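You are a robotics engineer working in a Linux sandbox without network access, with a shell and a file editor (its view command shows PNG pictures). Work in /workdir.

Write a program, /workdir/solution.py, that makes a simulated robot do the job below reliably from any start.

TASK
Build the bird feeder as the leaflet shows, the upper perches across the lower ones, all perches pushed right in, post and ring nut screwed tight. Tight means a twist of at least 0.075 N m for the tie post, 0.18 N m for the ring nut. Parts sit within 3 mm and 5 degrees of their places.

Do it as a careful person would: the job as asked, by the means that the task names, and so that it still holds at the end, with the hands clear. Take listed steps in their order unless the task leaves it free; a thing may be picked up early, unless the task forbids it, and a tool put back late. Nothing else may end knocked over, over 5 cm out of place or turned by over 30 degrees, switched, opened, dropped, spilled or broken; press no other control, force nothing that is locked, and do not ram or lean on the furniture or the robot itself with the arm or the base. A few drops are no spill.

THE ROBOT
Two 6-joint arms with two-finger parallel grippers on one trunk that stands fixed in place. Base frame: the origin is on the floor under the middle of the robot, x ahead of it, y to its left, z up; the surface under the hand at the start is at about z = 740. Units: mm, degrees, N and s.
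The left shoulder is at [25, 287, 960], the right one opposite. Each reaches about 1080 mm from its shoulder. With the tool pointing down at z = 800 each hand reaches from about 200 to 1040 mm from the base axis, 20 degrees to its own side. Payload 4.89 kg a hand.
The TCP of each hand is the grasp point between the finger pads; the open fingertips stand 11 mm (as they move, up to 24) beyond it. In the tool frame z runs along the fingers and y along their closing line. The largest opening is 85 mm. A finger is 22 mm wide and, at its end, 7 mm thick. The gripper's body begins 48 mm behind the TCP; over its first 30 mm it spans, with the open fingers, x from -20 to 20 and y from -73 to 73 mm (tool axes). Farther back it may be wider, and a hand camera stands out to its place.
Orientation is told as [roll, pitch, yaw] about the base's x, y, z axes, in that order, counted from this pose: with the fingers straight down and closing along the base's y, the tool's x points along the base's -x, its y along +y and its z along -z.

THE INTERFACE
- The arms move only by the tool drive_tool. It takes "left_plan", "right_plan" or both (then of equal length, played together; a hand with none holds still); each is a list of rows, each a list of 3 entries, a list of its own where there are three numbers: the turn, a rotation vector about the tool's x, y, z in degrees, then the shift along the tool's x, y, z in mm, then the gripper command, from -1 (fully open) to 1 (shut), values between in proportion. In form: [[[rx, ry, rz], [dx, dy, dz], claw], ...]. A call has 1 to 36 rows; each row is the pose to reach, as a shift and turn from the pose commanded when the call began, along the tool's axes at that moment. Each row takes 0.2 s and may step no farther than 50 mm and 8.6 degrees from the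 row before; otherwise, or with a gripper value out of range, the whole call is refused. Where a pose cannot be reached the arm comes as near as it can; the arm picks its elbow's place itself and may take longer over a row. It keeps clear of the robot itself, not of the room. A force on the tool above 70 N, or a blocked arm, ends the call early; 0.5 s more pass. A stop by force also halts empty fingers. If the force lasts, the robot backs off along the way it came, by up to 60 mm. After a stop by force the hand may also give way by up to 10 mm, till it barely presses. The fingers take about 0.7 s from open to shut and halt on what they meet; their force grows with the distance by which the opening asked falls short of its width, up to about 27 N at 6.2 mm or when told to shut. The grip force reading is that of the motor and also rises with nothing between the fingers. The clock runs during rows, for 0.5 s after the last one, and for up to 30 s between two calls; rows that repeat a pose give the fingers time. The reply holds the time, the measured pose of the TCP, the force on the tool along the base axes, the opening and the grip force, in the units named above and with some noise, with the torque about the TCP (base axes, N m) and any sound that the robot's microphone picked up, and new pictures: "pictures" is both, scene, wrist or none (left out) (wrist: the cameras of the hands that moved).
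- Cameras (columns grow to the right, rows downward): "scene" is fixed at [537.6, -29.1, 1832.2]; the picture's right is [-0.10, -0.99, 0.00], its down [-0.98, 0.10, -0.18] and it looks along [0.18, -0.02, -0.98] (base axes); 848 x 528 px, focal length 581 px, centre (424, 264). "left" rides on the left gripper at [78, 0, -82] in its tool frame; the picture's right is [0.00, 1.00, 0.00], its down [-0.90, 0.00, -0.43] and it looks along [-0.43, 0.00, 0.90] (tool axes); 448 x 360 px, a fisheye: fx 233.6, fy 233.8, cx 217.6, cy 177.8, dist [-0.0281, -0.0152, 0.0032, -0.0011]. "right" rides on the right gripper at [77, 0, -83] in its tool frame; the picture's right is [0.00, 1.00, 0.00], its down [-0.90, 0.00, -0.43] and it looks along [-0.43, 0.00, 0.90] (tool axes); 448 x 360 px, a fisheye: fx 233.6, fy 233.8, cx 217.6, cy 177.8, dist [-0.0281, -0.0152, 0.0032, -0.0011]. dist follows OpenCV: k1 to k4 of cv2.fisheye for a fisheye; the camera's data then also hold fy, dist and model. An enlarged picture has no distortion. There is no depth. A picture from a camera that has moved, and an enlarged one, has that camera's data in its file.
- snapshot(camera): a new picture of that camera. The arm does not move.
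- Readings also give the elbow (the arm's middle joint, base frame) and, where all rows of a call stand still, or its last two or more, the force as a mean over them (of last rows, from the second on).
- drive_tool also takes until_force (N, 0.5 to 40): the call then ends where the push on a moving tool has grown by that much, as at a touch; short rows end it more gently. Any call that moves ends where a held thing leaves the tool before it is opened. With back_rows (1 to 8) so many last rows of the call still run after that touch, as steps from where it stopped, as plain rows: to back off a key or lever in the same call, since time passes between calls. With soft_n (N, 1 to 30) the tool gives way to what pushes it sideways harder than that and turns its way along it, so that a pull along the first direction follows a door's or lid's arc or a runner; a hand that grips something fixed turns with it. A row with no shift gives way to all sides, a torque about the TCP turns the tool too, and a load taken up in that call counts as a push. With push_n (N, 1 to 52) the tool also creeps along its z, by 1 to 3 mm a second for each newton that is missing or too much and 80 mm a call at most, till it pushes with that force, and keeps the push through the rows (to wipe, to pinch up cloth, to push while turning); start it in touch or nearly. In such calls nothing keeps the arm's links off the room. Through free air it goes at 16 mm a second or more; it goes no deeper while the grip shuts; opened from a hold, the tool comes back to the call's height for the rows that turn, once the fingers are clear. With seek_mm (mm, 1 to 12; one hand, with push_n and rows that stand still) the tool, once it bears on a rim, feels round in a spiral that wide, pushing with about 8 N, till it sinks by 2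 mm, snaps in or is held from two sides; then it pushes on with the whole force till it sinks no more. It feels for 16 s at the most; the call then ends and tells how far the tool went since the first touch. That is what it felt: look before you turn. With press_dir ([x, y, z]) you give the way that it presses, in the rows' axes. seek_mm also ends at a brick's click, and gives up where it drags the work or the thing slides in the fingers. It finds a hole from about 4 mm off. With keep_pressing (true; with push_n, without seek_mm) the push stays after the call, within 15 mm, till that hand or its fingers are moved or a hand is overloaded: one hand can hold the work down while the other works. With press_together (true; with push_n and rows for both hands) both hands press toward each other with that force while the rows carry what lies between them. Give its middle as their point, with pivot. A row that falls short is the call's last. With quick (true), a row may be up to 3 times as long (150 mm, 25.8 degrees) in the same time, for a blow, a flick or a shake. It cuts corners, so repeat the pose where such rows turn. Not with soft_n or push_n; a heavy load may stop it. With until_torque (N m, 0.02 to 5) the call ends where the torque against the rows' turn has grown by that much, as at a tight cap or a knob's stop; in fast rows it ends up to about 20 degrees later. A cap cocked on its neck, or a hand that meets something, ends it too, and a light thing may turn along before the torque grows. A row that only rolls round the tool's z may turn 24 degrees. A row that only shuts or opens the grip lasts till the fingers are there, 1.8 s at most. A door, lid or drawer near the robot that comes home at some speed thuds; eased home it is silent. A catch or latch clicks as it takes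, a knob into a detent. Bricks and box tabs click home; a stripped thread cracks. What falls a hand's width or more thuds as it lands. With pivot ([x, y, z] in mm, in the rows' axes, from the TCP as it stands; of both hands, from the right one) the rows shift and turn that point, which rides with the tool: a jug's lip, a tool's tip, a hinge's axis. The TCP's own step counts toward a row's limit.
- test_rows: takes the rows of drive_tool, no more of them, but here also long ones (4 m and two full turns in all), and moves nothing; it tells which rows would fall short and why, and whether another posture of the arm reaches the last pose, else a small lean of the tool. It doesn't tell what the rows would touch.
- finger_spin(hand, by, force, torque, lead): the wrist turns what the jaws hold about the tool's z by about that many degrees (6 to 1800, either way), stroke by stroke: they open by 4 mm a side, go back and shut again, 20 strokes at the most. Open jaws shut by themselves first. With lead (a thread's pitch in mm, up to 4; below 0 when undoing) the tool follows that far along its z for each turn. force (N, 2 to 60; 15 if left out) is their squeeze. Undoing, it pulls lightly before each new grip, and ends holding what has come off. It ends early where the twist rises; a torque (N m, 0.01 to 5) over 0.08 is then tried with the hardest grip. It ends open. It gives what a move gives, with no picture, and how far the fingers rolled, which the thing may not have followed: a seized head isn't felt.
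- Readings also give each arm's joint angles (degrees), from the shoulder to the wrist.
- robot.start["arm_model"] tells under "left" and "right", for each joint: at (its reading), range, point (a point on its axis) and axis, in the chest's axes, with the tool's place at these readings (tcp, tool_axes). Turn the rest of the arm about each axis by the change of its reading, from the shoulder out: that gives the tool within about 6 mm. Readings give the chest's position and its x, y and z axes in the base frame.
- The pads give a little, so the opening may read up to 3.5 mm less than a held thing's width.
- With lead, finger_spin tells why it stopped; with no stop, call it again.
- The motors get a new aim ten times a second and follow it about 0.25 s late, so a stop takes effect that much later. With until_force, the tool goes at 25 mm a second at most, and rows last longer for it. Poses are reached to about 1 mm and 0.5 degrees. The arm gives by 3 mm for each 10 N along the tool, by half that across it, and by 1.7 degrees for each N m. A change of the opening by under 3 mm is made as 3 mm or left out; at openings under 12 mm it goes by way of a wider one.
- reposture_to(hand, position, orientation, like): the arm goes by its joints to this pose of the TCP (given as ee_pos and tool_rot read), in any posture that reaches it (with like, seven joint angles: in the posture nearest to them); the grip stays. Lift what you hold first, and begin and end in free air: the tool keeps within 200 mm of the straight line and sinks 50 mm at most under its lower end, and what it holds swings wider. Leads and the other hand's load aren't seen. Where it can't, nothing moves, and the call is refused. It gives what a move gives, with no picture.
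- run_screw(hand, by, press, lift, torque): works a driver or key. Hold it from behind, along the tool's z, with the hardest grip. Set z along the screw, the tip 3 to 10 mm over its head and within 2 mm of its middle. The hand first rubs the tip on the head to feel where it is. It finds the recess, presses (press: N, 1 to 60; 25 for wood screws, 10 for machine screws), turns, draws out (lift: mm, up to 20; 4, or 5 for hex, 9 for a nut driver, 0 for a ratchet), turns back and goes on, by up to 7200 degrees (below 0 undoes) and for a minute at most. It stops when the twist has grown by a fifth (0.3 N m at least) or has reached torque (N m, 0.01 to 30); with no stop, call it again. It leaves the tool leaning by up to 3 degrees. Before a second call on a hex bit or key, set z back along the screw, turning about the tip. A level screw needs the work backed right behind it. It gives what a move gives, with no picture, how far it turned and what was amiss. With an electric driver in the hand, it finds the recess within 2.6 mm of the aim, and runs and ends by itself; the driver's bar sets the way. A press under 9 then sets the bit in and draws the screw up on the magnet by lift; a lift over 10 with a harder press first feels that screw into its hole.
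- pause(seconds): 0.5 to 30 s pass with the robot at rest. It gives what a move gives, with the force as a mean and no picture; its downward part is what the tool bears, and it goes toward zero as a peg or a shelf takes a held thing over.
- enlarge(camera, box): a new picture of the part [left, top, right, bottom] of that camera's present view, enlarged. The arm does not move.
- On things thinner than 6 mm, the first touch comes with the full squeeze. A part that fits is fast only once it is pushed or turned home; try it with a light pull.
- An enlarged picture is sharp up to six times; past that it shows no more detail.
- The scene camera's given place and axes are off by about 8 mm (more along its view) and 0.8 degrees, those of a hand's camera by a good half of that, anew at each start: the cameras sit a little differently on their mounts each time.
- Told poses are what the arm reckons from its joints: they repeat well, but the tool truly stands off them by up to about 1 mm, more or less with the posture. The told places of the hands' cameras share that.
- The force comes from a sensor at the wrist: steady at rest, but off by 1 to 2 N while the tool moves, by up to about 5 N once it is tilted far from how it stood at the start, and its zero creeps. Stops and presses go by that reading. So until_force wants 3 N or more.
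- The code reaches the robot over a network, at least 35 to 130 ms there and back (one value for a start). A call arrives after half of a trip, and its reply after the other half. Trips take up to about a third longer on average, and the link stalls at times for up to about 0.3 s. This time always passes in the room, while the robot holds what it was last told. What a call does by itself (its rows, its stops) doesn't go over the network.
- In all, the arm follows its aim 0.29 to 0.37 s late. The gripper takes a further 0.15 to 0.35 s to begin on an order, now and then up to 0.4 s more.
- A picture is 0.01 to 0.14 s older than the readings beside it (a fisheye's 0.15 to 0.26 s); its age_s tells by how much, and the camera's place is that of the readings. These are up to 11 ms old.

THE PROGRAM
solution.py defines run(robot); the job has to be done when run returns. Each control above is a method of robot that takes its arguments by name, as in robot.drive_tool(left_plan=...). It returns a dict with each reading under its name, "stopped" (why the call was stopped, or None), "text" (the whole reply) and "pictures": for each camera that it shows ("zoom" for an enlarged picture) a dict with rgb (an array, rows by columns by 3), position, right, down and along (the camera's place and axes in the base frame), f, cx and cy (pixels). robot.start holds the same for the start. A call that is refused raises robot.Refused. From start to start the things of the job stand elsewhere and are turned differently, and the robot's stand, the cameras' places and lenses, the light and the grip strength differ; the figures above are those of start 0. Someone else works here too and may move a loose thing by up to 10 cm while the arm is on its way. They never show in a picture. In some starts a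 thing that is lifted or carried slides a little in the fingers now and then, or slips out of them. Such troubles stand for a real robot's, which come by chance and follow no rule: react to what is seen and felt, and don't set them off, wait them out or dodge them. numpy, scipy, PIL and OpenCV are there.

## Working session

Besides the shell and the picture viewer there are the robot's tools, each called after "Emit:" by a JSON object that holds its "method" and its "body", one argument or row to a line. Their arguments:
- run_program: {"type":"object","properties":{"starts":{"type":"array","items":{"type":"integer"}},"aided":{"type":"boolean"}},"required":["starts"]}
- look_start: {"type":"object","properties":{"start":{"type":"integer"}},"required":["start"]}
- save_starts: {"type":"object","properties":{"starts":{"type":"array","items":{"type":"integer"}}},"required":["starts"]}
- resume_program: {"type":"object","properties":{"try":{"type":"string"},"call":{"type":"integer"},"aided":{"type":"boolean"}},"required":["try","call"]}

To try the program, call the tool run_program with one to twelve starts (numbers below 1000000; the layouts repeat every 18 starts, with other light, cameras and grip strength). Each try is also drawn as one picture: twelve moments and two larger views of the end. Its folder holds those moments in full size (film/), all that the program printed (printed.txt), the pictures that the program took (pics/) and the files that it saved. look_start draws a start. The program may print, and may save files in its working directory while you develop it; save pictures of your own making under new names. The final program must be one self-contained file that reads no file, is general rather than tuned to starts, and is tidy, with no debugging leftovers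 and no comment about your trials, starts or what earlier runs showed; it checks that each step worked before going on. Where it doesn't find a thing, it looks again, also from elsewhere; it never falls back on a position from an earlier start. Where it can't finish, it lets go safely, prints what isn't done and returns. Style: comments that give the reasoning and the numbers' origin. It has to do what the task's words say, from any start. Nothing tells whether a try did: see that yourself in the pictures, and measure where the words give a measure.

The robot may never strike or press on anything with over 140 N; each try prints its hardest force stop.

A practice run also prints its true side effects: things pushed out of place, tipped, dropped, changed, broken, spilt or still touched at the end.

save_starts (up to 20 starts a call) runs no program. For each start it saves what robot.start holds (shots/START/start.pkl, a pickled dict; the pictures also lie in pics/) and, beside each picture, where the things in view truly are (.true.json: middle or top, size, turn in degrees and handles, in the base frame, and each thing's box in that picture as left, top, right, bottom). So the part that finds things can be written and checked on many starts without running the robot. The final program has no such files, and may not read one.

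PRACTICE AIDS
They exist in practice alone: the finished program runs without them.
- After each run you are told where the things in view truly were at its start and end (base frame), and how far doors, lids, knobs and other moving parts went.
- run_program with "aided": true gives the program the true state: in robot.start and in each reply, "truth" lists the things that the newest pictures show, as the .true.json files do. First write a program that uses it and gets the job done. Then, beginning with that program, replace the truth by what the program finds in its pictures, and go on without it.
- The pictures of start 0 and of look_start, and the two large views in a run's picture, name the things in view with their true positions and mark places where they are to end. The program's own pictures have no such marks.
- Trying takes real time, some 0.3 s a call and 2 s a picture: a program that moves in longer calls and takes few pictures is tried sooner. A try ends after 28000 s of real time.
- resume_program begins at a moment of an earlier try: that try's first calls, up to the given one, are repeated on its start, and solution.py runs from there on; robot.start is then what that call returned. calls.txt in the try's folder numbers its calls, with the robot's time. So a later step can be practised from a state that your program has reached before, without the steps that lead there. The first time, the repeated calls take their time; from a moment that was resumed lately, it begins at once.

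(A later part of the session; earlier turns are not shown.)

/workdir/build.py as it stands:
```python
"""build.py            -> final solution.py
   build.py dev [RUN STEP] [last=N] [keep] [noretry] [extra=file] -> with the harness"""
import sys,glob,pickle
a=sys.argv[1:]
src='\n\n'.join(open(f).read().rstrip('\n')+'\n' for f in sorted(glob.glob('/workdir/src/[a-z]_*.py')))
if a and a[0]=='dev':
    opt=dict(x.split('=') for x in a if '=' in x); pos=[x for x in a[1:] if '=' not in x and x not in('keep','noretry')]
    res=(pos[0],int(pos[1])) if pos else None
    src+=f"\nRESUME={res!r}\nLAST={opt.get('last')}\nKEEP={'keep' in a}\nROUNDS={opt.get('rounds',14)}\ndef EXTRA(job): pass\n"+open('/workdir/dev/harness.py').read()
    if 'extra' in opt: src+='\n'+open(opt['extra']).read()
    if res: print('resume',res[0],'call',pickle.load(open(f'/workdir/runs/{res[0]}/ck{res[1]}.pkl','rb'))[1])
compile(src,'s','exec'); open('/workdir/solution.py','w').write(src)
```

```bash
cd /workdir && cat src/g_hands.py
```

```text
# ------------------------------------------------------------------ handling
# The moves that every step is made of.

def from_above(height, width):
    """The one grasp that can spin a round part: along its axis, with the fingertips at that height on it."""
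    return np.array([pose(DOWN, Z * (height + fingertip(width)))]), np.array([width]), np.zeros(1)


SPIN_GRASP = {POST: from_above(166, 13), NUT: from_above(3, 24)}


class Hands(Bench):
    def close_on(self, arm, tool, width):
        """From the standoff, goes in and shuts the jaws."""
        arm.open_to(width + OPEN)
        arm.move(tool @ shift(-Z * STANDOFF))
        if arm.feel(tool, 5, 5) > 2.5:
            self.shunned.append(tool)
            arm.move(tool @ shift(-Z * STANDOFF))
            raise Trouble("a finger met something on its way in")
        arm.grip(0)
        # The pads give, so the opening may read up to 3.5 mm under the width.
        if not width - 4.5 < arm.gap < width + 2:
            self.shunned.append(tool)
            shut = arm.gap
            self.let_go(arm, max(width, shut))
            raise Trouble(f"the jaws shut to {shut:.0f} mm on a part of {width:.0f} mm")
        arm.width = arm.gap

    def let_go(self, arm, width=None):
        arm.load = arm.goal = None
        arm.open_to(min((width or arm.width) + OPEN, WIDEST))
        if self.steadying is arm:
            self.steadying = None
        arm.move(arm.tool @ shift(-Z * STANDOFF), 12)

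    def wariness(self, tools):
        """A cost for grasps that are like one that went wrong."""
        return sum((4 * (farness(tools, tool) < .2) for tool in self.shunned), np.zeros(len(tools)))

    def reach_for(self, arm, plan_for, look):
        """Goes to the standoff of a plan, looks, and plans again, until what it sees from there bears the plan out.

        plan_for(extra) plans with a further cost for the tool's poses. Returns the pose that it took hold at, or None.
        """
        plan = plan_for(self.wariness)
        for looks in range(5):
            if plan is None:
                break
            standoff = plan[2][0] @ shift(-Z * STANDOFF)
            if looks and farness(arm.tool, standoff) < .4:
                self.close_on(arm, plan[2][0], plan[1])
                return plan[2][0]
            self.travel(arm, standoff)
            arm.open_to(plan[1] + OPEN)
            look()
            here = arm.tool @ shift(Z * STANDOFF)
            plan = plan_for(lambda tools: self.wariness(tools) + np.minimum(farness(tools, here), 1) * (2 + 2 * looks))
        return None

    # -- loose parts

    def lying_site(self, arm, thing, extra):
        # What is threaded on the post has to rise over its tip.
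        posts = [post for post in self.built(POST) if norm((post.middle - thing.middle)[:2]) < 15]
        rise = max([45] + [apply(post.pose, POST.shape.corners)[:, 2].max() + 15 - thing.lowest for post in posts])
        lift = [shift(Z * up) for up in np.linspace(0, rise, int(rise / 30) + 2)]
        floor = np.clip(thing.lowest, TABLE, TRAY)
        return Site([thing.pose @ S for S in thing.kind.alike], lift, self.room(arm, [thing]), floor, extra)

    def free_site(self, arm, kind, side, onward=None):
        """Free, flat places near one side of the feeder to lay a part down, best the way up that it is built in.

        onward(poses): what it will cost to go on from each.
        """
        table, grid, radius, lift = self.table, self.table.grid, kind.shape.radius, [shift(Z * up) for up in (0, 45)]
        for holder in self.loose(HOLDER) if kind is POST and arm.load and arm.load.pose[2, 2] > .9 else ():
            site = Site([level(holder.pose) @ S for S in kind.alike], lift, self.room(arm, [holder]))
            if choose(arm.side, arm.grasp, [site]):
                return site
        flat = np.maximum(depth_in(table.bare), depth_in(~table.bare))
        points = np.vstack([thing.cloud[::4] for thing in self.things + self.cradles() if thing is not arm.load])
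        apart = cKDTree(points[:, :2]).query(grid[..., :2], distance_upper_bound=radius + 90)[0]
        crowded = np.maximum(radius + 90 - apart, 0) / 15 + np.maximum(radius + 20 - flat, 0) / 4
        inside = (grid[..., 0] > table.front + radius + 30) & (grid[..., 0] < table.front + 400) & (grid[..., 1] < table.wall - 150)
        crowded[~inside | (grid[..., 1] < table.end + 100) | (flat < .7 * radius) | (apart < radius + 12)] = np.inf
        # Without its holder the post would not stand.
        ups, poses, drops, bias = kind.ups[1:] if kind is POST else kind.ups, [], [], []
        # The last place is one that the arm itself reaches well. Farther out than 750 mm, an arm cannot lean its hand every way.
        for near in [side] * 4 + [arm.side]:
            cost = crowded + norm(grid[..., :2] - self.dish.pose[:2, 3] - [20, 220 * near], axis=2) / 150 + 6 * (near != side)
            cost += np.maximum(norm(grid[..., :2] - PAN[:2] * [1, near], axis=2) - 750, 0) / 30
            cell = np.unravel_index(cost.argmin(), cost.shape)
            for up in ups:
                lying = resting_poses(kind, up, TRAY)[0]
                for yaw, S in itertools.product(range(0, 360, 30), kind.alike[::6] if len(kind.alike) == ROUND else kind.alike):
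                    poses.append(shift(grid[cell]) @ turn(Z * yaw) @ lying @ S)
                    drops.append(shift(Z * (TABLE - TRAY) * table.bare[cell]))
                    # Across a tray's edge it would lie aslant.
                    bias.append(cost[cell] + angle(up, Z) / 12 + 8 * np.ptp(table.height(apply(poses[-1], kind.shape.corners))) / 9)
            # The last resort for a load is to set it down as it hangs under the hand, and leave it to topple.
            for yaw in range(0, 360, 30) if arm.load else ():
                hanging = turn(Z * yaw) @ pose(DOWN) @ arm.hold
                poses.append(shift(grid[cell] + Z * (TRAY - apply(hanging, kind.shape.corners)[:, 2].min(initial=-26))) @ hanging)
                drops.append(shift(Z * (TABLE - TRAY) * table.bare[cell]))
                bias.append(cost[cell] + 40)
            crowded[norm(grid - grid[cell], axis=2) < 90] = np.inf
        poses = np.array(poses)
        bias = np.array(bias) + (np.minimum(onward(poses), 25) if onward else 0)
        # If it is laid down once more, the way it lay before did not serve.
        bias += sum(5 * (farness(poses, pose(T[:3, :3] @ S[:3, :3]), np.inf) < .8) for T in self.laid for S in kind.alike[:4])
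        # A fingertip may touch down first; the part then sinks the last few mm when it is let go.
        return Site(np.array(drops) @ poses, lift, self.room(arm), TABLE - 7, None, bias)

    def take(self, things, arms, site_for):
        """Takes that one of some like parts, and by the arm, that suits site_for(arm) best; tells whether it did."""
        # One that lies on the feeder is in the way of any other.
        things = [thing for thing in things if self.is_on_feeder(thing)] or things
        best = (np.inf,)
        for arm in arms:
            site = site_for(arm)
            for thing in things:
                plan = choose(arm.side, grasps_of(thing.kind), [self.lying_site(arm, thing, self.wariness), site], best[0] - .3)
                best = (plan[0], arm, thing, site) if plan else best
        if np.isinf(best[0]):
            return False
        _, arm, thing, site = best
        kind, before, misgrips = thing.kind, thing.pose, len(self.shunned)
        try:
            tool = self.reach_for(arm, lambda extra: choose(arm.side, grasps_of(kind), [self.lying_site(arm, thing, extra), site]),
                                  lambda: self.look_at_part(arm, thing))
            if tool is None:
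                # Seen from nearby it lies otherwise, so the choice is open again.
                return not np.allclose(before, thing.pose, atol=1.5) and self.take(self.loose(kind), arms, site_for)
        finally:
            self.mistaken += [(kind, thing.middle)] * (len(self.shunned) - misgrips)
        lift = self.lying_site(arm, thing, None).way[-1]
        self.things += self.cradles([thing])
        arm.load, thing.measured = thing, False
        # Where the hand stands a little off the grasp, the pads have drawn the part into line between them.
        arm.hold = arm.taken = inv(tool @ motion(six(inv(tool) @ arm.tool) * [1, 0, 1, 0, 1, 0])) @ thing.pose
        arm.move(lift @ arm.tool, 8)
        return True

    def take_hindrance(self, kind):
        """Takes up a part that leaves no room for a finger (25 mm) beside one of a kind; tells whether it did."""
        near = [(cKDTree(thing.cloud).query(other.cloud)[0].min(), other) for thing in self.loose(kind) for other in self.beside(thing)]
        return any(self.take([other], self.arms, lambda arm: self.free_site(arm, other.kind, arm.side))
                   for gap, other in sorted(near, key=lambda pair: pair[0]) if gap < 25 and other.kind is not kind)

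    def lay(self, arm, site=None):
        """Puts the load down at a free place."""
        plan = choose(arm.side, arm.grasp, [site or self.free_site(arm, arm.load.kind, arm.side)])
        if plan is None:
            raise Trouble(f"there is no place to put the {arm.load.kind.name} down")
        self.travel(arm, shift(Z * 45) @ plan[2][0])
        # It may be a tray's height lower than it looked.
        left = arm.feel(shift(Z * (TABLE - TRAY - 4)) @ plan[2][0], 4, 2.5)
        if arm.load.kind is POST and arm.load.pose[2, 2] > .9 and left > 22:
            arm.seek(-Z, 8, 8)  # it stands on its holder's rim
        self.laid.append(arm.load.pose)
        self.let_go(arm)

    def fetch(self, kind, arms, site_for):
        """Gets a part into one of the given hands, held so that it suits site_for(arm); returns the arm and the plan.

        Both are None if a part first had to be sought, measured, or laid down in a better way.
        """
        def relay_site(arm):
            return self.free_site(arm, kind, (arm if arm in arms else arms[0]).side, lambda poses: np.min(
                [handiness(hand.side, grasps_of(kind), site_for(hand), poses) for hand in arms], axis=0))

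        steadying = self.steadying
        if not any(arm.load for arm in self.arms) and not self.take(self.loose(kind), arms, site_for):
            self.free_feeder()
            if not self.loose(kind):
                self.scout(kind)
            # Seen from afar, a part may seem to lie worse than it does.
            rough = [thing for thing in self.loose(kind) if not thing.measured]
            for thing in rough:
                self.inspect(thing)
            if rough:
                return None, None
            if not (self.take(self.loose(kind), self.arms, relay_site) or self.take_hindrance(kind)):
                for thing in self.loose(kind):
                    self.reject(thing)
                raise Trouble(f"no {kind.name} can be taken")
        arm = self.left if self.left.load else self.right
        plan = self.steadying is steadying and arm in arms and arm.load.kind is kind and choose(arm.side, arm.grasp, [site_for(arm)])
        if plan:
            return arm, plan
        self.free_feeder()
        self.lay(arm, relay_site(arm) if arm.load.kind is kind else None)
        return None, None

    # -- the feeder as a whole

    def free_feeder(self):
        if self.steadying:
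            self.let_go(self.steadying)

    def effort(self, arm, member, more=(), cost=None):
        """The cost of the best hold on one of the feeder's parts."""
        site = Site([member.pose @ S for S in member.kind.alike], [np.eye(4)], self.room(arm, [member], more), TABLE, cost)
        return (choose(arm.side, grasps_of(member.kind), [site]) or [np.inf])[0]

    def hold_feeder(self, arm, member, grasps, way=lambda dish: [np.eye(4)], more=(), cost=lambda tools: 0):
        """Takes hold of one of the feeder's parts, so as to allow the motions way(the dish's pose)."""
        def plan_for(extra):
            moves = way(self.dish.pose)
            room = self.room(arm, self.built() if len(moves) > 1 else [member], more)
            site = Site([member.pose @ S for S in member.kind.alike], moves, room, TABLE, lambda tools: extra(tools) + cost(tools))
            return choose(arm.side, grasps, [site])

        if arm.load:
            self.lay(arm)
        if self.reach_for(arm, plan_for, lambda: self.find_feeder(arm)) is None:
            raise Trouble(f"there is no safe way to take hold of the {member.kind.name}")

    def move_feeder(self, member, grasps, yaw):
        """Carries the feeder, just clear of what is in its way, to its place (or back there) and to a heading."""
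        points = np.vstack([thing.cloud for thing in self.things + self.cradles() if thing.home is None])
        passed = cKDTree(np.linspace(self.dish.pose[:2, 3], self.place, 20)).query(points[:, :2])[0] < 100
        lift = points[passed, 2].max(initial=TRAY) + 8 - TABLE  # the arm sags by up to 3 mm under its weight

        def way(dish):
            # A half turn goes clockwise, so that it could only tighten the thread that it is turned by.
            swing = (yaw - six(level(dish))[5] + 225) % 360 - 225
            moves = [shift(share * (np.r_[self.place, 0] - dish[:3, 3] * [1, 1, 0])) @ about(shift(dish[:3, 3]), turn(Z * swing * share))
                     for share in np.linspace(0, 1, 7)]
            return [np.eye(4)] + [shift(Z * lift) @ move for move in moves] + moves[-1:]

        arm = self.nearer_arm(self.dish.middle)
        self.hold_feeder(arm, member, grasps, way)
        hold, poses = inv(arm.tool) @ self.dish.pose, [move @ arm.tool for move in way(self.dish.pose)]
        steps = [A @ motion(six(inv(A) @ B) * share) for A, B in zip(poses[1:-2], poses[2:-1]) for share in np.arange(1, 6) / 5]
        member.done = False  # if the feeder is not seen to have followed, that thread has to be tightened again
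        try:
            arm.follow(arm.line(poses[1], 5))
            arm.follow(steps)
        finally:
            arm.feel(shift(Z * (poses[0][2, 3] - 1 - arm.tool[2, 3])) @ arm.tool, 4, 2.5)
            self.set_feeder(on_table(arm.tool @ hold))
            self.let_go(arm)
        self.find_feeder(arm)
        member.done = True

    def face(self, direction, side):
        """Turns the feeder by its post (or nut) until a direction, given in the dish's axes, points at an arm's side."""
        if angle(self.dish.pose[:3, :3] @ direction, Y * side) > 12:
            self.free_feeder()
            top = (self.built(NUT) or self.built(POST))[0]
            self.move_feeder(top, SPIN_GRASP[top.kind], 90 * side - np.degrees(np.arctan2(direction[1], direction[0])))

    def steady(self, members, more=(), height=None):
        """Has the left hand hold the feeder by one of the given parts, from its own side, and if need be near a height."""
        def cost(tools):
            pads = tools[:, 2, 3] + 10 * tools[:, 2, 2]
            return 3 * np.maximum(.6 + tools[:, 1, 2], 0) + (np.abs(pads - height) / 12 if height else 0)

        if self.steadying is None:
            member = min(members, key=lambda member: self.effort(self.left, member, more, cost))
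            self.hold_feeder(self.left, member, grasps_of(member.kind), more=more, cost=cost)
            self.steadying = self.left
```

```bash
cd /workdir && cat src/f_bench.py
```

```text
# ----------------------------------------------------------------- the bench
# What lies where, and how that is found out.

def level(T):
    """A pose with its lean taken out."""
    return pose(rot(Z * np.degrees(np.arctan2(T[1, 0], T[0, 0]))), T[:3, 3])


def on_table(T):
    return shift(Z * (TABLE - T[2, 3])) @ level(T)


def parking(arm):
    """Before the table, out of the other arm's way."""
    return pose(DOWN, [350, 400 * arm.side, 980])


def farness(tools, target, mm=100):
    """A cost for poses: 1 for so many mm, and 1 for 60 degrees, from a target."""
    cosine = (np.einsum("...ij,ij", tools[..., :3, :3], target[:3, :3]) - 1) / 2
    return norm(tools[..., :3, 3] - target[:3, 3], axis=-1) / mm + np.degrees(np.arccos(np.clip(cosine, -1, 1))) / 60


class Bench:
    def __init__(self, robot):
        self.robot = robot
        self.left, self.right = self.arms = Arm(robot, LEFT), Arm(robot, RIGHT)
        self.things, self.dish, self.table = [], None, None
        self.place = None  # where on the table the feeder is built
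        self.lookout = self.past = None  # from where the table was seen before the work began, and the pictures of that
        self.surveys = 0
        self.steadying = None  # the arm that holds the feeder
        self.lost = {}  # for a kind, where one of its parts was before it went missing
        self.mistaken = []  # (kind, place) of what was taken for a part, and did not bear that out
        self.shunned = []  # tool poses at which taking hold went wrong
        self.laid = []  # poses in which the present step's part has been laid down
        self.viewed = []  # tool poses from which it has been checked

    def other(self, arm):
        return self.right if arm is self.left else self.left

    def nearer_arm(self, point):
        return self.left if point[1] > 0 else self.right

    def built(self, kind=None):
        """The feeder's parts, lowest first."""
        things = [thing for thing in self.things if thing.home is not None and kind in (None, thing.kind)]
        return sorted(things, key=lambda thing: thing.home[2, 3])

    def loose(self, kind):
        held = [arm.load for arm in self.arms]
        return [thing for thing in self.things if thing.kind is kind and thing.home is None and thing not in held]

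    def beside(self, thing):
        """The loose parts next to a thing, but for those that have a stand of their own."""
        return [other for kind in (ROOF, COLLAR, PORT, NUT, WASHER, TUBE) for other in self.loose(kind) if other is not thing
                and norm(other.middle - thing.middle) < min(thing.kind.shape.radius, 45) + kind.shape.radius + 25]

    def is_on_feeder(self, thing):
        return np.abs(apply(inv(self.dish.pose), thing.middle)[:2]).max() < 64

    def cradles(self, things=None):
        """The stretches of rack under the perches."""
        return [Thing(CRADLE, level(perch.pose)) for perch in self.loose(PERCH)
                if abs(perch.lowest - RACK_TOP) < 4.5 and perch in (things or self.things)]

    def holders(self, thing):
        """The holder that a thing stands in, as a list."""
        return [holder for holder in self.loose(HOLDER) if thing.kind is POST and near_alike(POST, holder.pose, thing.pose, 15, 15)]

    def sign_of(self, thing):
        """What a loose thing is measured by."""
        return Thing(FOOT, thing.pose) if self.holders(thing) else thing

    def relocate(self, thing, at):
        for moved in self.holders(thing) + [thing]:
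            moved.pose = at

    def lose(self, thing):
        self.lost[thing.kind] = thing.middle
        self.things = [other for other in self.things if other not in [thing] + self.holders(thing)]

    def reject(self, thing):
        self.mistaken.append((thing.kind, thing.middle))
        self.lose(thing)

    def misled(self, kind, point):
        return sum(other is kind and norm((place - point)[:2]) < 15 for other, place in self.mistaken)

    def set_feeder(self, dish_pose):
        for thing in self.built():
            thing.pose = dish_pose @ thing.home

    def room(self, arm, without=(), more=()):
        """The obstacles for an arm. Unless it holds the feeder, the other arm is parked before this one moves."""
        other = self.other(arm)
        clouds = [thing.cloud for thing in self.things + self.cradles() if thing is not arm.load and thing not in without]
        clouds.append(arm_cloud(other.side, other.tool if other is self.steadying else parking(other), other.gap))
        return Room(clouds + list(more), self.table)

    def travel(self, arm, target):
        other = self.other(arm)
        if other is not self.steadying and not other.is_at(parking(other), 15):
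            clouds = [arm_cloud(arm.side, arm.tool, arm.gap)]
            other.follow(route(other, parking(other), self.room(other, more=clouds)))
        if not arm.is_at(target, 2):
            arm.follow(route(arm, target, self.room(arm)))

    # -- looking over the table

    def overviews(self, x, y):
        """A picture from each hand, held high over its half of the table with its camera at x and y, or -y.

        It begins 75 mm behind the camera. The scene camera is not used: it may look so flatly that parts hide each other.
        """
        pictures, R = [], rot(-Y * 8) @ DOWN  # leaning out, so that the fingers do not hide the far parts
        for arm in self.arms:
            eye = np.array([min(x, 755), arm.side * y, 1220])  # the arms reach no farther at this height
            tool = pose(R, eye - R @ arm.camera[:3, 3])
            if self.table:
                self.travel(arm, tool)
            else:
                arm.move(tool, 40)  # from where the hands start this is upward, above all that stands on the table
            pictures.append(arm.overview())
        return pictures

    def take_stock(self, pictures, kinds):
        self.table = Table(pictures)
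        self.things = [self.dish, Thing(LEAFLET, self.table.leaflet)]
        self.seek(pictures, kinds)

    def first_look(self):
        """Finds the dish and the tall things, learns how the hands' cameras really sit, and then finds the rest."""
        self.surveys += 1
        aside = 150 + 90 * (self.surveys % 2)  # a second attempt looks from elsewhere
        pictures = self.overviews(self.table.front + 45 if self.table else 590, aside)
        fits = find(pictures, DISH, 1, [], Table(pictures).holds)
        if not fits:
            raise Trouble("the dish is not to be seen")
        self.dish = Thing(DISH, on_table(fits[0].pose))
        self.dish.home = np.eye(4)
        self.take_stock(pictures, [POST])
        left, right = (self.calibrate(arm) for arm in self.arms)
        apart = six(inv(left) @ right)
        if norm(apart) > 4:
            raise Trouble("the two hands' cameras disagree about the dish")
        self.dish.pose = on_table(left @ motion(apart / 2))
        self.lookout = self.table.front + 45, aside
        pictures = self.overviews(*self.lookout)
        self.take_stock(pictures, KINDS)
        self.past, self.surveys = [Picture(picture.rgb, picture.camera, picture.f, picture.centre) for picture in pictures], 1
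        if any(len(self.loose(kind)) < kind.count for kind in KINDS):
            self.survey()

    def seek(self, pictures, kinds, patience=2):
        """Looks for those parts of the given kinds that are not accounted for; not where patience others proved false."""
        def within(kind, point, margin):
            # Out of its holder the post cannot have stayed upright.
            upright = kind is POST and self.loose(HOLDER) and point[2] > TRAY + 35
            return self.table.holds(point, margin) and self.misled(kind, point) < patience and not upright

        # The table's edge and the floor's tiles would pass for parts.
        pictures = [picture.beyond(self.table.front + 4) for picture in pictures]
        for kind in kinds:
            for sought in (FOOT, POST) if kind is POST else (kind,):
                wanted = kind.count - sum(thing.kind is kind for thing in self.things)
                # A part may have fallen on the dish, and differs from it in colour.
                known = [(thing.kind.shape, thing.pose) for thing in self.things + self.cradles()
                         if thing is not self.dish or kind.colour == "green" or kind not in self.lost]
                for fit in find(pictures, sought, wanted, known, partial(within, kind), kind in self.lost) if wanted else ():
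                    self.things += [Thing(kind, fit.pose)] + [Thing(HOLDER, fit.pose)] * (sought is FOOT)

    def survey(self):
        """Looks over the table again: keeps what is where it was, and seeks the rest.

        Every other time it looks from where the first look did, so that what has come to lie somewhere since stands out.
        """
        moved = [(0, 0), (85, -90), (0, 0), (85, 0), (0, 0), (15, -90)][self.surveys % 6]
        self.surveys += 1
        pictures = self.overviews(*np.add(self.lookout, moved))
        members = [(thing.kind.shape, thing.home) for thing in self.built() if not thing.kind.shape.clear]
        feeder, at = Kind("feeder", 1, "green", Shape(members=members), turns(Z, 1), [Z], []), self.dish.pose
        fits = [locate(picture, feeder.shape, at, shift(at[:3, 3]), [5, 5, 2, .2, .2, 8], tries=24, keep=3) for picture in pictures]
        if not any(fit.holds for fit in fits):
            fits += find(pictures, feeder, 1, [], self.table.holds)
        fit = max(fits, key=lambda fit: fit.score)
        if fit.score < .2:
            raise Trouble("the feeder is not to be seen")
        self.set_feeder(on_table(fit.pose))
        for thing in [thing for kind in KINDS for thing in self.loose(kind) if not self.is_on_feeder(thing)]:
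            seen = self.sign_of(thing)
            for picture in sorted(pictures, key=lambda picture: norm(picture.eye - seen.middle)):
                near = picture.around(seen.middle, seen.kind.shape.radius + 25)
                fit = self.refit(near, seen, [3, 3, 3, 2, 2, 2])
                if fit.score > LIKELY + .06 and self.misled(thing.kind, thing.middle) < 2:
                    # What was measured from nearby is known better than from here, unless it has been moved since.
                    if not (thing.measured and near_alike(thing.kind, thing.pose, fit.pose, 4, 8)):
                        self.relocate(thing, fit.pose)
                        thing.measured = False
                elif fit.count > .5 * len(near.lines(seen.kind.shape, seen.pose)[0]):
                    self.lose(thing)
                else:
                    continue  # something else hides it from this side
                break
        if not any(moved):
            self.seek([picture.since(earlier) for picture, earlier in zip(pictures, self.past)], KINDS)
        self.seek(pictures, KINDS)

    def views_of(self, arm, point, distance):
        """The free and reachable tool poses that have a point in the middle of the hand camera's picture."""
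        room, views = self.room(arm), []
        for yaw, tilt, roll in itertools.product(range(-100, 101, 25), (-15, 0, 20, 45), (-20, 0, 20)):
            R = rot(Z * yaw) @ rot(X * roll) @ rot(-Y * tilt) @ DOWN
            tool = pose(R, point - R @ apply(arm.camera, Z * distance))
            q = joints_for(arm.side, tool)
            if not np.isnan(q[0]) and min(room.hand_slack(tool, hand_boxes(0, WIDEST), 40), room.arm_slack(forward(arm.side, q)[1], 40)) > 39:
                views.append(tool)
        return np.array(views).reshape(-1, 4, 4)

    def hidden(self, thing, eye):
        """The share of a thing that the feeder's other parts hide from an eye."""
        points = thing.cloud[::len(thing.kind.shape.skin) // 60 + 1]
        return np.any([other.kind.shape.hides(apply(inv(other.pose), points), apply(inv(other.pose), eye))
                       for other in self.built() if other is not thing and not other.kind.shape.clear], axis=0).mean()

    def scout(self, kind):
        """Seeks a part with the hands' cameras, from where one went missing outward."""
        table, last = self.table, self.lost.setdefault(kind, self.dish.middle)
        spots = block(table.front + np.array([80, 220, 360]), np.arange(table.end + 70, table.wall, 140), (TRAY,))
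        for spot in sorted(spots, key=lambda spot: norm((spot - last)[:2])):
            arm = self.nearer_arm(spot)
            views = self.views_of(arm, spot, 290)
            if len(views):
                self.travel(arm, views[(farness(views, arm.tool) - 8 * (views @ arm.camera)[:, 2, 2] ** 2).argmin()])
                self.seek([arm.picture(spot, 125).less(*arm.hand)], [kind], 3)
                if self.loose(kind):
                    return
        self.mistaken.clear()  # what was given up may have been the part after all
        raise Trouble(f"a {kind.name} is not to be found")

    # -- looking closely

    def calibrate(self, arm):
        """Views the dish from five sides. The mount is right if all views agree; returns the dish's pose."""
        views = self.views_of(arm, self.dish.middle, 270)
        if len(views) < 5:
            raise Trouble(f"the {arm.name} arm cannot view the dish")
        views = views[views[:, 2, 2] < -.8] if (views[:, 2, 2] < -.8).sum() > 12 else views
        chosen = [views[farness(views, pose(DOWN, self.dish.middle)).argmin()]]
        while len(chosen) < 5:
            chosen.append(views[np.min([farness(views, tool) for tool in chosen], axis=0).argmax()])
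        seen, dish = [], self.dish.pose
        for tool in sorted(chosen, key=lambda tool: joints_for(arm.side, tool)[5]):
            self.travel(arm, tool)
            doubt = 8 if seen else 14
            picture = arm.picture(dish[:3, 3], 100 + 2 * doubt)
            fit = locate(picture, DISH.shape, dish, shift(dish[:3, 3]), [doubt, doubt, 9, .7, .7, 1.5], [arm.hand], 60, 10)
            if fit.score < LIKELY:
                raise Trouble("the dish is not where it was")
            dish = fit.pose
            seen.append((arm.tool, dish))
        flat = on_table(dish)

        def errors(x):
            # Told poses are good to about half a mm and 0.15 degrees, the mounts to 6 mm and 0.6 degrees.
            apart = [six(inv(flat @ motion(x[6:])) @ about(tool, motion(x[:6])) @ T) / [.5, .5, .5, .15, .15, .15] for tool, T in seen]
            return np.r_[np.ravel(apart), x[:6] / [6, 6, 6, .6, .6, .6], x[8:11] / [.5, .1, .1]]

        solved = least_squares(errors, np.zeros(12))
        if np.abs(solved.fun).max() > 6:
            raise Trouble(f"the {arm.name} camera's views of the dish disagree")
        arm.mount = motion(solved.x[:6]) @ arm.mount
        return flat @ motion(solved.x[6:])

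    def refit(self, picture, thing, sigma, frame=None, hands=(), expected=None, tries=16):
        """The Fit of a thing near its known (or another) pose, leaving out what other things and the hands hide."""
        shape, sight = thing.kind.shape, unit(thing.middle - picture.eye)
        expected = thing.pose if expected is None else expected
        blockers = [arm.hand for arm in self.arms if arm in hands or arm is self.steadying]
        for other in self.things:
            aside = norm(np.cross(other.middle - thing.middle, sight))
            if other is not thing and not other.kind.shape.clear and aside < other.kind.shape.radius + shape.radius:
                if thing.kind is not FOOT or other.kind not in (POST, HOLDER):
                    blockers.append((other.kind.shape, other.pose))
        frame = shift(apply(expected, shape.middle)) if frame is None else frame
        roll = 0
        if thing.kind is NUT:
            # Gripping or spinning leaves its ring at any angle. That is allowed for in the fit, but not passed on.
            roll = six(inv(expected) @ locate(picture, shape, expected, expected, [2, 2, 2, 2, 2, 55], blockers).pose)[5]
        fit = locate(picture, shape, expected @ turn(Z * roll), frame, sigma, blockers, tries, tries // 5)
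        fit.pose = fit.pose @ turn(Z * -roll)
        return fit

    def settle(self, picture, thing, fit, hands):
        """One view tells little of a part's distance. If the part lies flat, the height of its floor tells the rest."""
        kind, shape, middle = thing.kind, thing.kind.shape, apply(fit.pose, thing.kind.shape.middle)
        ups = [fit.pose[:3, :3] @ up for up in kind.ups]
        if kind in (PERCH, POST, WASHER):
            # A round part lies on any of its sides.
            axis = fit.pose[:3, 0 if kind is PERCH else 2]
            ups.append(unit(Z - axis * axis[2]))
        up = max(ups, key=lambda up: up[2])
        flat = about(shift(middle), turn(unit(np.cross(up, Z)) * angle(up, Z))) @ fit.pose
        lowest, sight, fits = apply(flat, shape.corners)[:, 2].min(), unit(middle - picture.eye), []
        floors = {FOOT: [TRAY], PERCH: [RACK_TOP, TRAY, TABLE]}.get(kind, [TRAY, TABLE])
        # A perch has few lines, and fits well at any distance.
        reach, least = (17, .7 * fit.score) if kind is PERCH else (7, .87 * fit.score)
        for floor in [TABLE + 3.8, TABLE + 15] if self.is_on_feeder(thing) else floors:  # the dish's floor and its rim
            # A tray's edge tilts the post by only 2 degrees.
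            if angle(up, Z) < (1.5 if kind is POST else max(5, 200 / shape.radius)) and abs(floor - lowest) < reach:
                expected = shift(sight * (floor - lowest) / min(sight[2], -.3)) @ flat
                if DISH.shape.distance(apply(inv(self.dish.pose) @ expected, shape.skin)).min() > -1.2:
                    fits.append(self.refit(picture, thing, [2, 2, .3, .3, .3, 2], None, hands, expected))
        return max([other for other in fits if other.score > least], key=lambda other: other.score, default=fit)

    def look_at_part(self, arm, thing):
        """Measures a loose part and its neighbours from nearby."""
        seen = self.sign_of(thing)
        kind, radius = seen.kind, seen.kind.shape.radius
        picture = arm.picture(seen.middle, radius + 15)
        fit = self.refit(picture, seen, [4, 4, 4, 4, 4, 4], hands=[arm])
        if kind in (PORT, NUT) or len(kind.ups) > 1 and fit.score < SURE:
            # From above, a small part's ways of lying are easily mixed up.
            known = [(other.kind.shape, other.pose) for other in self.things if other is not thing]
            rival = recognise(picture.beyond(self.table.front + 4), kind, kind.ups, thing.middle, known + [arm.hand])
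            if rival and rival.merit > fit.score - .05 and not near_alike(kind, rival.pose, fit.pose, 3, 6):
                fit = max(fit, self.refit(picture, thing, [2] * 6, None, [arm], rival.pose), key=lambda fit: fit.score)
        settled = self.settle(picture, seen, fit, [arm])
        if kind is PERCH and settled.score < SURE:
            # So are a perch's ends.
            flipped = self.refit(picture, thing, [4] * 6, None, [arm], about(shift(thing.middle), turn(Z * 180)) @ thing.pose)
            settled = max(settled, self.settle(picture, thing, flipped, [arm]), key=lambda fit: fit.score)
        # On bare wood a perch has faint edges, but its deeper colour shows.
        if not (fit.holds or settled.holds or kind is PERCH and settled.score > .18 and picture.coloured(kind, settled.pose, [])[0] > .65):
            self.reject(thing)
            raise Trouble(f"a {thing.kind.name} is not where it was")
        self.relocate(thing, settled.pose)
        thing.measured = True
        if self.beside(thing) and seen is thing:
            picture = arm.picture(thing.middle, 120)
            for other in self.beside(thing):
                fit = self.refit(picture, other, [3, 3, 3, 2, 2, 2], hands=[arm])
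                if fit.score > LIKELY and fit.count > 150 and not (other.measured and near_alike(other.kind, other.pose, fit.pose, 3, 6)):
                    other.pose = fit.pose

    def inspect(self, thing):
        """Goes to measure a loose part, from as steeply above it as there is room for."""
        arm = self.nearer_arm(thing.middle)
        views = self.views_of(arm, self.sign_of(thing).middle, 200)
        thing.measured = True  # if there is no view of it, it is known as well as it will be
        if len(views):
            self.travel(arm, views[(farness(views, arm.tool) - 8 * (views @ arm.camera)[:, 2, 2] ** 2).argmin()])
            self.look_at_part(arm, thing)

    def look_at_feeder(self, arm, member, doubt, spot=None, radius=None):
        """Measures one of the feeder's parts (or just a spot of it) and moves the rest along; returns the Fit."""
        spot = member.middle if spot is None else spot
        picture = arm.picture(spot, (radius or member.kind.shape.radius) + 2 * doubt)
        fit = self.refit(picture, member, [doubt, doubt, 1.5, .4, .4, .7 * doubt], shift(spot), [arm])
        if fit.holds:
            self.set_feeder(fit.pose @ inv(member.home))
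        return fit

    def find_feeder(self, arm):
        """Measures where the feeder stands by its dish, or by its roof where that hides most of the dish."""
        roofs = [roof for roof in self.built(ROOF) if roof.done]
        covered = roofs and self.hidden(self.dish, (arm.tool @ arm.camera)[:3, 3]) > .7
        fit = self.look_at_feeder(arm, roofs[0] if covered else self.dish, 3)
        # From some poses a hand hides it, and then the picture says nothing against it.
        if fit.count > 120 and not fit.holds:
            raise Trouble("the feeder is not where it was")

    def look_at_load(self, arm, viewer=None):
        """Measures how the held part sits. The pads fix it along their closing line, and against all turns but one."""
        thing, pads = arm.load, arm.tool @ shift(Z * 12)
        # Of the post only the foot matters, and that is far from the pads.
        picture = (viewer or arm).picture(*((thing.pose[:3, 3], 45) if thing.kind is POST else (thing.middle, thing.kind.shape.radius + 8)))
        # What is left of the camera's error shifts even the pads by up to 2 mm in its picture.
        fit = self.refit(picture, thing, [.6, 1.2, .6, .8, 1, .8], pads, [arm], arm.tool @ arm.taken)
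        slid = self.refit(picture, thing, [1, 1.2, 1, 1, 3, 1] if thing.kind is POST else [5, 1.2, 5, 2, 10, 2], pads, [arm], tries=150)
        # The pads' edges and shadows can pass for a part that has slid, so the farther it has, the clearer that must show.
        mm = norm(apply(slid.pose - fit.pose, thing.kind.shape.corners), axis=1).max()
        if slid.holds and slid.score > fit.score + .03 + min(.007 * mm, .1):
            fit, arm.taken = slid, inv(arm.tool) @ slid.pose
        # If it cannot be made out, it is taken to sit as it did; the moves that follow go by touch.
        if fit.holds:
            thing.pose, arm.hold = fit.pose, inv(arm.tool) @ fit.pose
```

```bash
cd /workdir && python3 build.py dev && cat dev/harness.py | head -120 && python3 -m pyflakes solution.py 2>/dev/null | head
```

```text
# ======================================================== development harness
import pickle as _pk, time as _tm, os as _os, traceback as _tb, glob as _gl, json as _js
np.set_printoptions(precision=1, suppress=True, linewidth=200)
_LOG = open('log.txt', 'w', buffering=1)
def _log(*a): _print(*a, file=_LOG)
_KINDS = {k.name + str(k.count): k for k in KINDS + [DISH, LEAFLET, HOLDER, FOOT, CRADLE]}
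_KINDS['holder1'] = HOLDER
class _Proxy:
    def __init__(s, r): s._r = r; s.n = 0; s.start = r.start; s.Refused = r.Refused; s.truth = None; s.t = 0
    def __getattr__(s, name):
        f = getattr(s._r, name)
        def g(**kw):
            s.n += 1
            r = f(**kw)
            if r.get('truth'):
                s.truth = r['truth']; C = [t['centre'] for t in s.truth if t['name'] == 'port collar']
                for t in s.truth:
                    for c in C:
                        d = np.array(t['centre']) - c
                        if t['name'] == 'perch' and abs(d[2] + 15) < 5 and 50.5 < norm(d[:2]) < 62: _log(f'  #{s.n} PERCH OUT {d}')
            s.t = r.get('time_s', s.t)
            if name not in ('enlarge', 'snapshot'):
                sd = 'left' if 'left_plan' in kw or kw.get('hand') == 'left' else 'right'
                rows = kw.get(sd + '_plan')
                o = {k: v for k, v in kw.items() if not k.endswith('_plan')}
                extra = [l.split('; the commanded')[0] for l in r['text'].split('\n') if l.strip() and not l.startswith(('left_', 'right_', 'chest', 'time', 'truth')) and 'joints allow' not in l]
                _log(f"  #{s.n} {s.t:.0f}s {sd[0]} {len(rows) if rows else name} {o or ''} p{np.array(r[sd+'_ee_pos'])} r{np.array(r[sd+'_tool_rot']).round()} F{np.array(r[sd+'_contact_force'])} g{r[sd+'_finger_gap']}", *extra)
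            return r
        return g
def _flat(o, memo):
    """classes of the solution cannot be pickled by name here, so they are stored as tagged dicts"""
    if isinstance(o, _Proxy): return ('@robot',)
    if isinstance(o, Picture):
        f = _os.path.abspath(f'past{o.eye[1]:.0f}.pkl')
        if not _os.path.exists(f): _pk.dump((cv2.imencode('.png', o.rgb)[1], o.camera, o.f, o.centre), open(f, 'wb'))
        return ('@pic', f)
    if isinstance(o, Kind): return ('@kind', o.name + str(o.count))
    if type(o).__name__ in ('Job', 'Arm', 'Thing', 'Table'):
        if id(o) in memo: return ('@ref', id(o))
        memo[id(o)] = 1
        return ('@obj', id(o), type(o).__name__, {k: _flat(v, memo) for k, v in o.__dict__.items()})
    if isinstance(o, dict) and any(isinstance(k, Kind) for k in o): return ('@dict', [_flat(v, memo) for v in o.items()])
    if isinstance(o, (list, tuple)): return ('@seq', type(o).__name__, [_flat(v, memo) for v in o])
    return ('@val', o)
def _unflat(o, memo):
    if o[0] == '@robot': return _ROBOT
    if o[0] == '@pic':
        d = _pk.load(open(o[1], 'rb')); return Picture(cv2.imdecode(d[0], 1), *d[1:])
    if o[0] == '@kind': return _KINDS[o[1]]
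    if o[0] == '@ref': return memo[o[1]]
    if o[0] == '@obj':
        x = memo[o[1]] = object.__new__(globals()[o[2]])
        for k, v in o[3].items(): setattr(x, k, _unflat(v, memo))
        return x
    if o[0] == '@dict': return dict(_unflat(v, memo) for v in o[1])
    if o[0] == '@seq': return {'list': list, 'tuple': tuple}[o[1]](_unflat(v, memo) for v in o[2])
    return o[1]
def _draw(p, items, name):
    im = ((p.rgb[:, :, ::-1] / 255.) ** .6 * 255).astype(np.uint8); sc = min(2, 900 / p.size.max())
    im = cv2.resize(im, None, fx=sc, fy=sc, interpolation=cv2.INTER_CUBIC)
    for sh, T, bl in items:
        for x, y in p.lines(sh, T, bl)[1]:
            cv2.circle(im, (int(((x + .5) * sc - .5) * 16), int(((y + .5) * sc - .5) * 16)), 10, (0, 0, 255), -1, cv2.LINE_AA, 4)
    _os.makedirs('fits', exist_ok=True); cv2.imwrite(f'fits/{name}.jpg', im)
_locate, _depth = locate, [0]
_NAMES = {id(k.shape): k.name for k in KINDS + [DISH, FOOT]}
def locate(picture, shape, expected, frame, sigma, blockers=(), tries=24, keep=4):
    t0 = _tm.time(); fit = _locate(picture, shape, expected, frame, sigma, blockers, tries, keep)
    if not _depth[0]:
        nm = _NAMES.get(id(shape), 'feeder'); c = apply(fit.pose, shape.middle); tr = ''
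        if _ROBOT.truth:
            e = min((c - t['centre'] for t in _ROBOT.truth), key=norm); tr = f'vs truth {e}' if norm(e) < 15 else ''
        _log(f"  #{_ROBOT.n} fit {nm} {fit.score:.2f} n{fit.count} at {c} moved {six(inv(frame) @ fit.pose @ inv(expected) @ frame)} {tr} {_tm.time()-t0:.1f}s")
        if picture.size.max() <= 448:
            _draw(picture, [(shape, fit.pose, blockers)], f'{_ROBOT.n:04d}_{nm.replace(" ", "")}')
            if KEEP:
                _pk.dump(dict(rgb=picture.rgb, camera=picture.camera, f=picture.f, centre=picture.centre, pose=fit.pose, expected=expected, frame=frame, sigma=sigma,
                          blockers=[(_NAMES.get(id(s)) or round(float(np.abs(s.solids[0][:, 1]).min() * 2)), T) for s, T in blockers]), open(f'fits/{_ROBOT.n:04d}_{nm.replace(" ", "")}.pkl', 'wb'))
    return fit
_recognise = recognise
def recognise(picture, kind, *a):
    _depth[0] += 1
    try: fit = _recognise(picture, kind, *a)
    finally: _depth[0] -= 1
    if fit and fit.merit > .3: _log(f"  recognised {kind.name} {fit.merit:.2f} at {apply(fit.pose, kind.shape.middle)} up {fit.pose[2,:3]}")
    return fit
_choose = choose
def choose(side, grasps, sites, limit=np.inf):
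    t0 = _tm.time(); p = _choose(side, grasps, sites, limit)
    _log(f"  plan {'LR'[side<0]}", p and f"{p[0]:.1f} " + ' '.join(f"z{T[:3,2]} x{T[:3,0]}" for T in p[2]), f"{_tm.time()-t0:.1f}s")
    return p
_route = route
def route(*a):
    t0 = _tm.time(); r = _route(*a)
    if _tm.time() - t0 > 2: _log(f'  route {len(r)} rows {_tm.time()-t0:.1f}s')
    return r
def run(robot):
    global _ROBOT
    _ROBOT = _Proxy(robot); first = 0
    if RESUME:
        first, _ROBOT.n, flat = _pk.load(open(f'/workdir/runs/{RESUME[0]}/ck{RESUME[1]}.pkl', 'rb'))
        job = _unflat(flat, {})
        if 'scene' not in robot.start.get('pictures', {}): _ROBOT.start = {**robot.start, 'pictures': {'scene': {'rgb': np.zeros((528, 848, 3))}}}
    else:
        job = Job(_ROBOT)
    t0 = _tm.time(); globals().get("PRE", lambda job: None)(job)
    # checkpoints of older versions
    for t in job.things: t.__dict__.setdefault('measured', False)
    for k, v in dict(viewed=[], mistaken=[], lost={}, shunned=[], last_looks=0, minded=False).items(): job.__dict__.setdefault(k, v)
    for a in job.arms: a.__dict__.setdefault("aimed", a.tool); a.__dict__.setdefault("goal", None)
    while True:
        left = job.steps_left(); k = 19 - len(left)
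        _pk.dump((k, _ROBOT.n, _flat(job, {})), open(f'ck{k}.pkl', 'wb'))
        _log(f'=== {k} {left[0][0] if left else "end"} call {_ROBOT.n} sim {_ROBOT.t:.0f}s real {_tm.time()-t0:.0f}s')
        if not left or k >= (LAST or 99):
            EXTRA(job)
            if not left: job.finish()
            break
```

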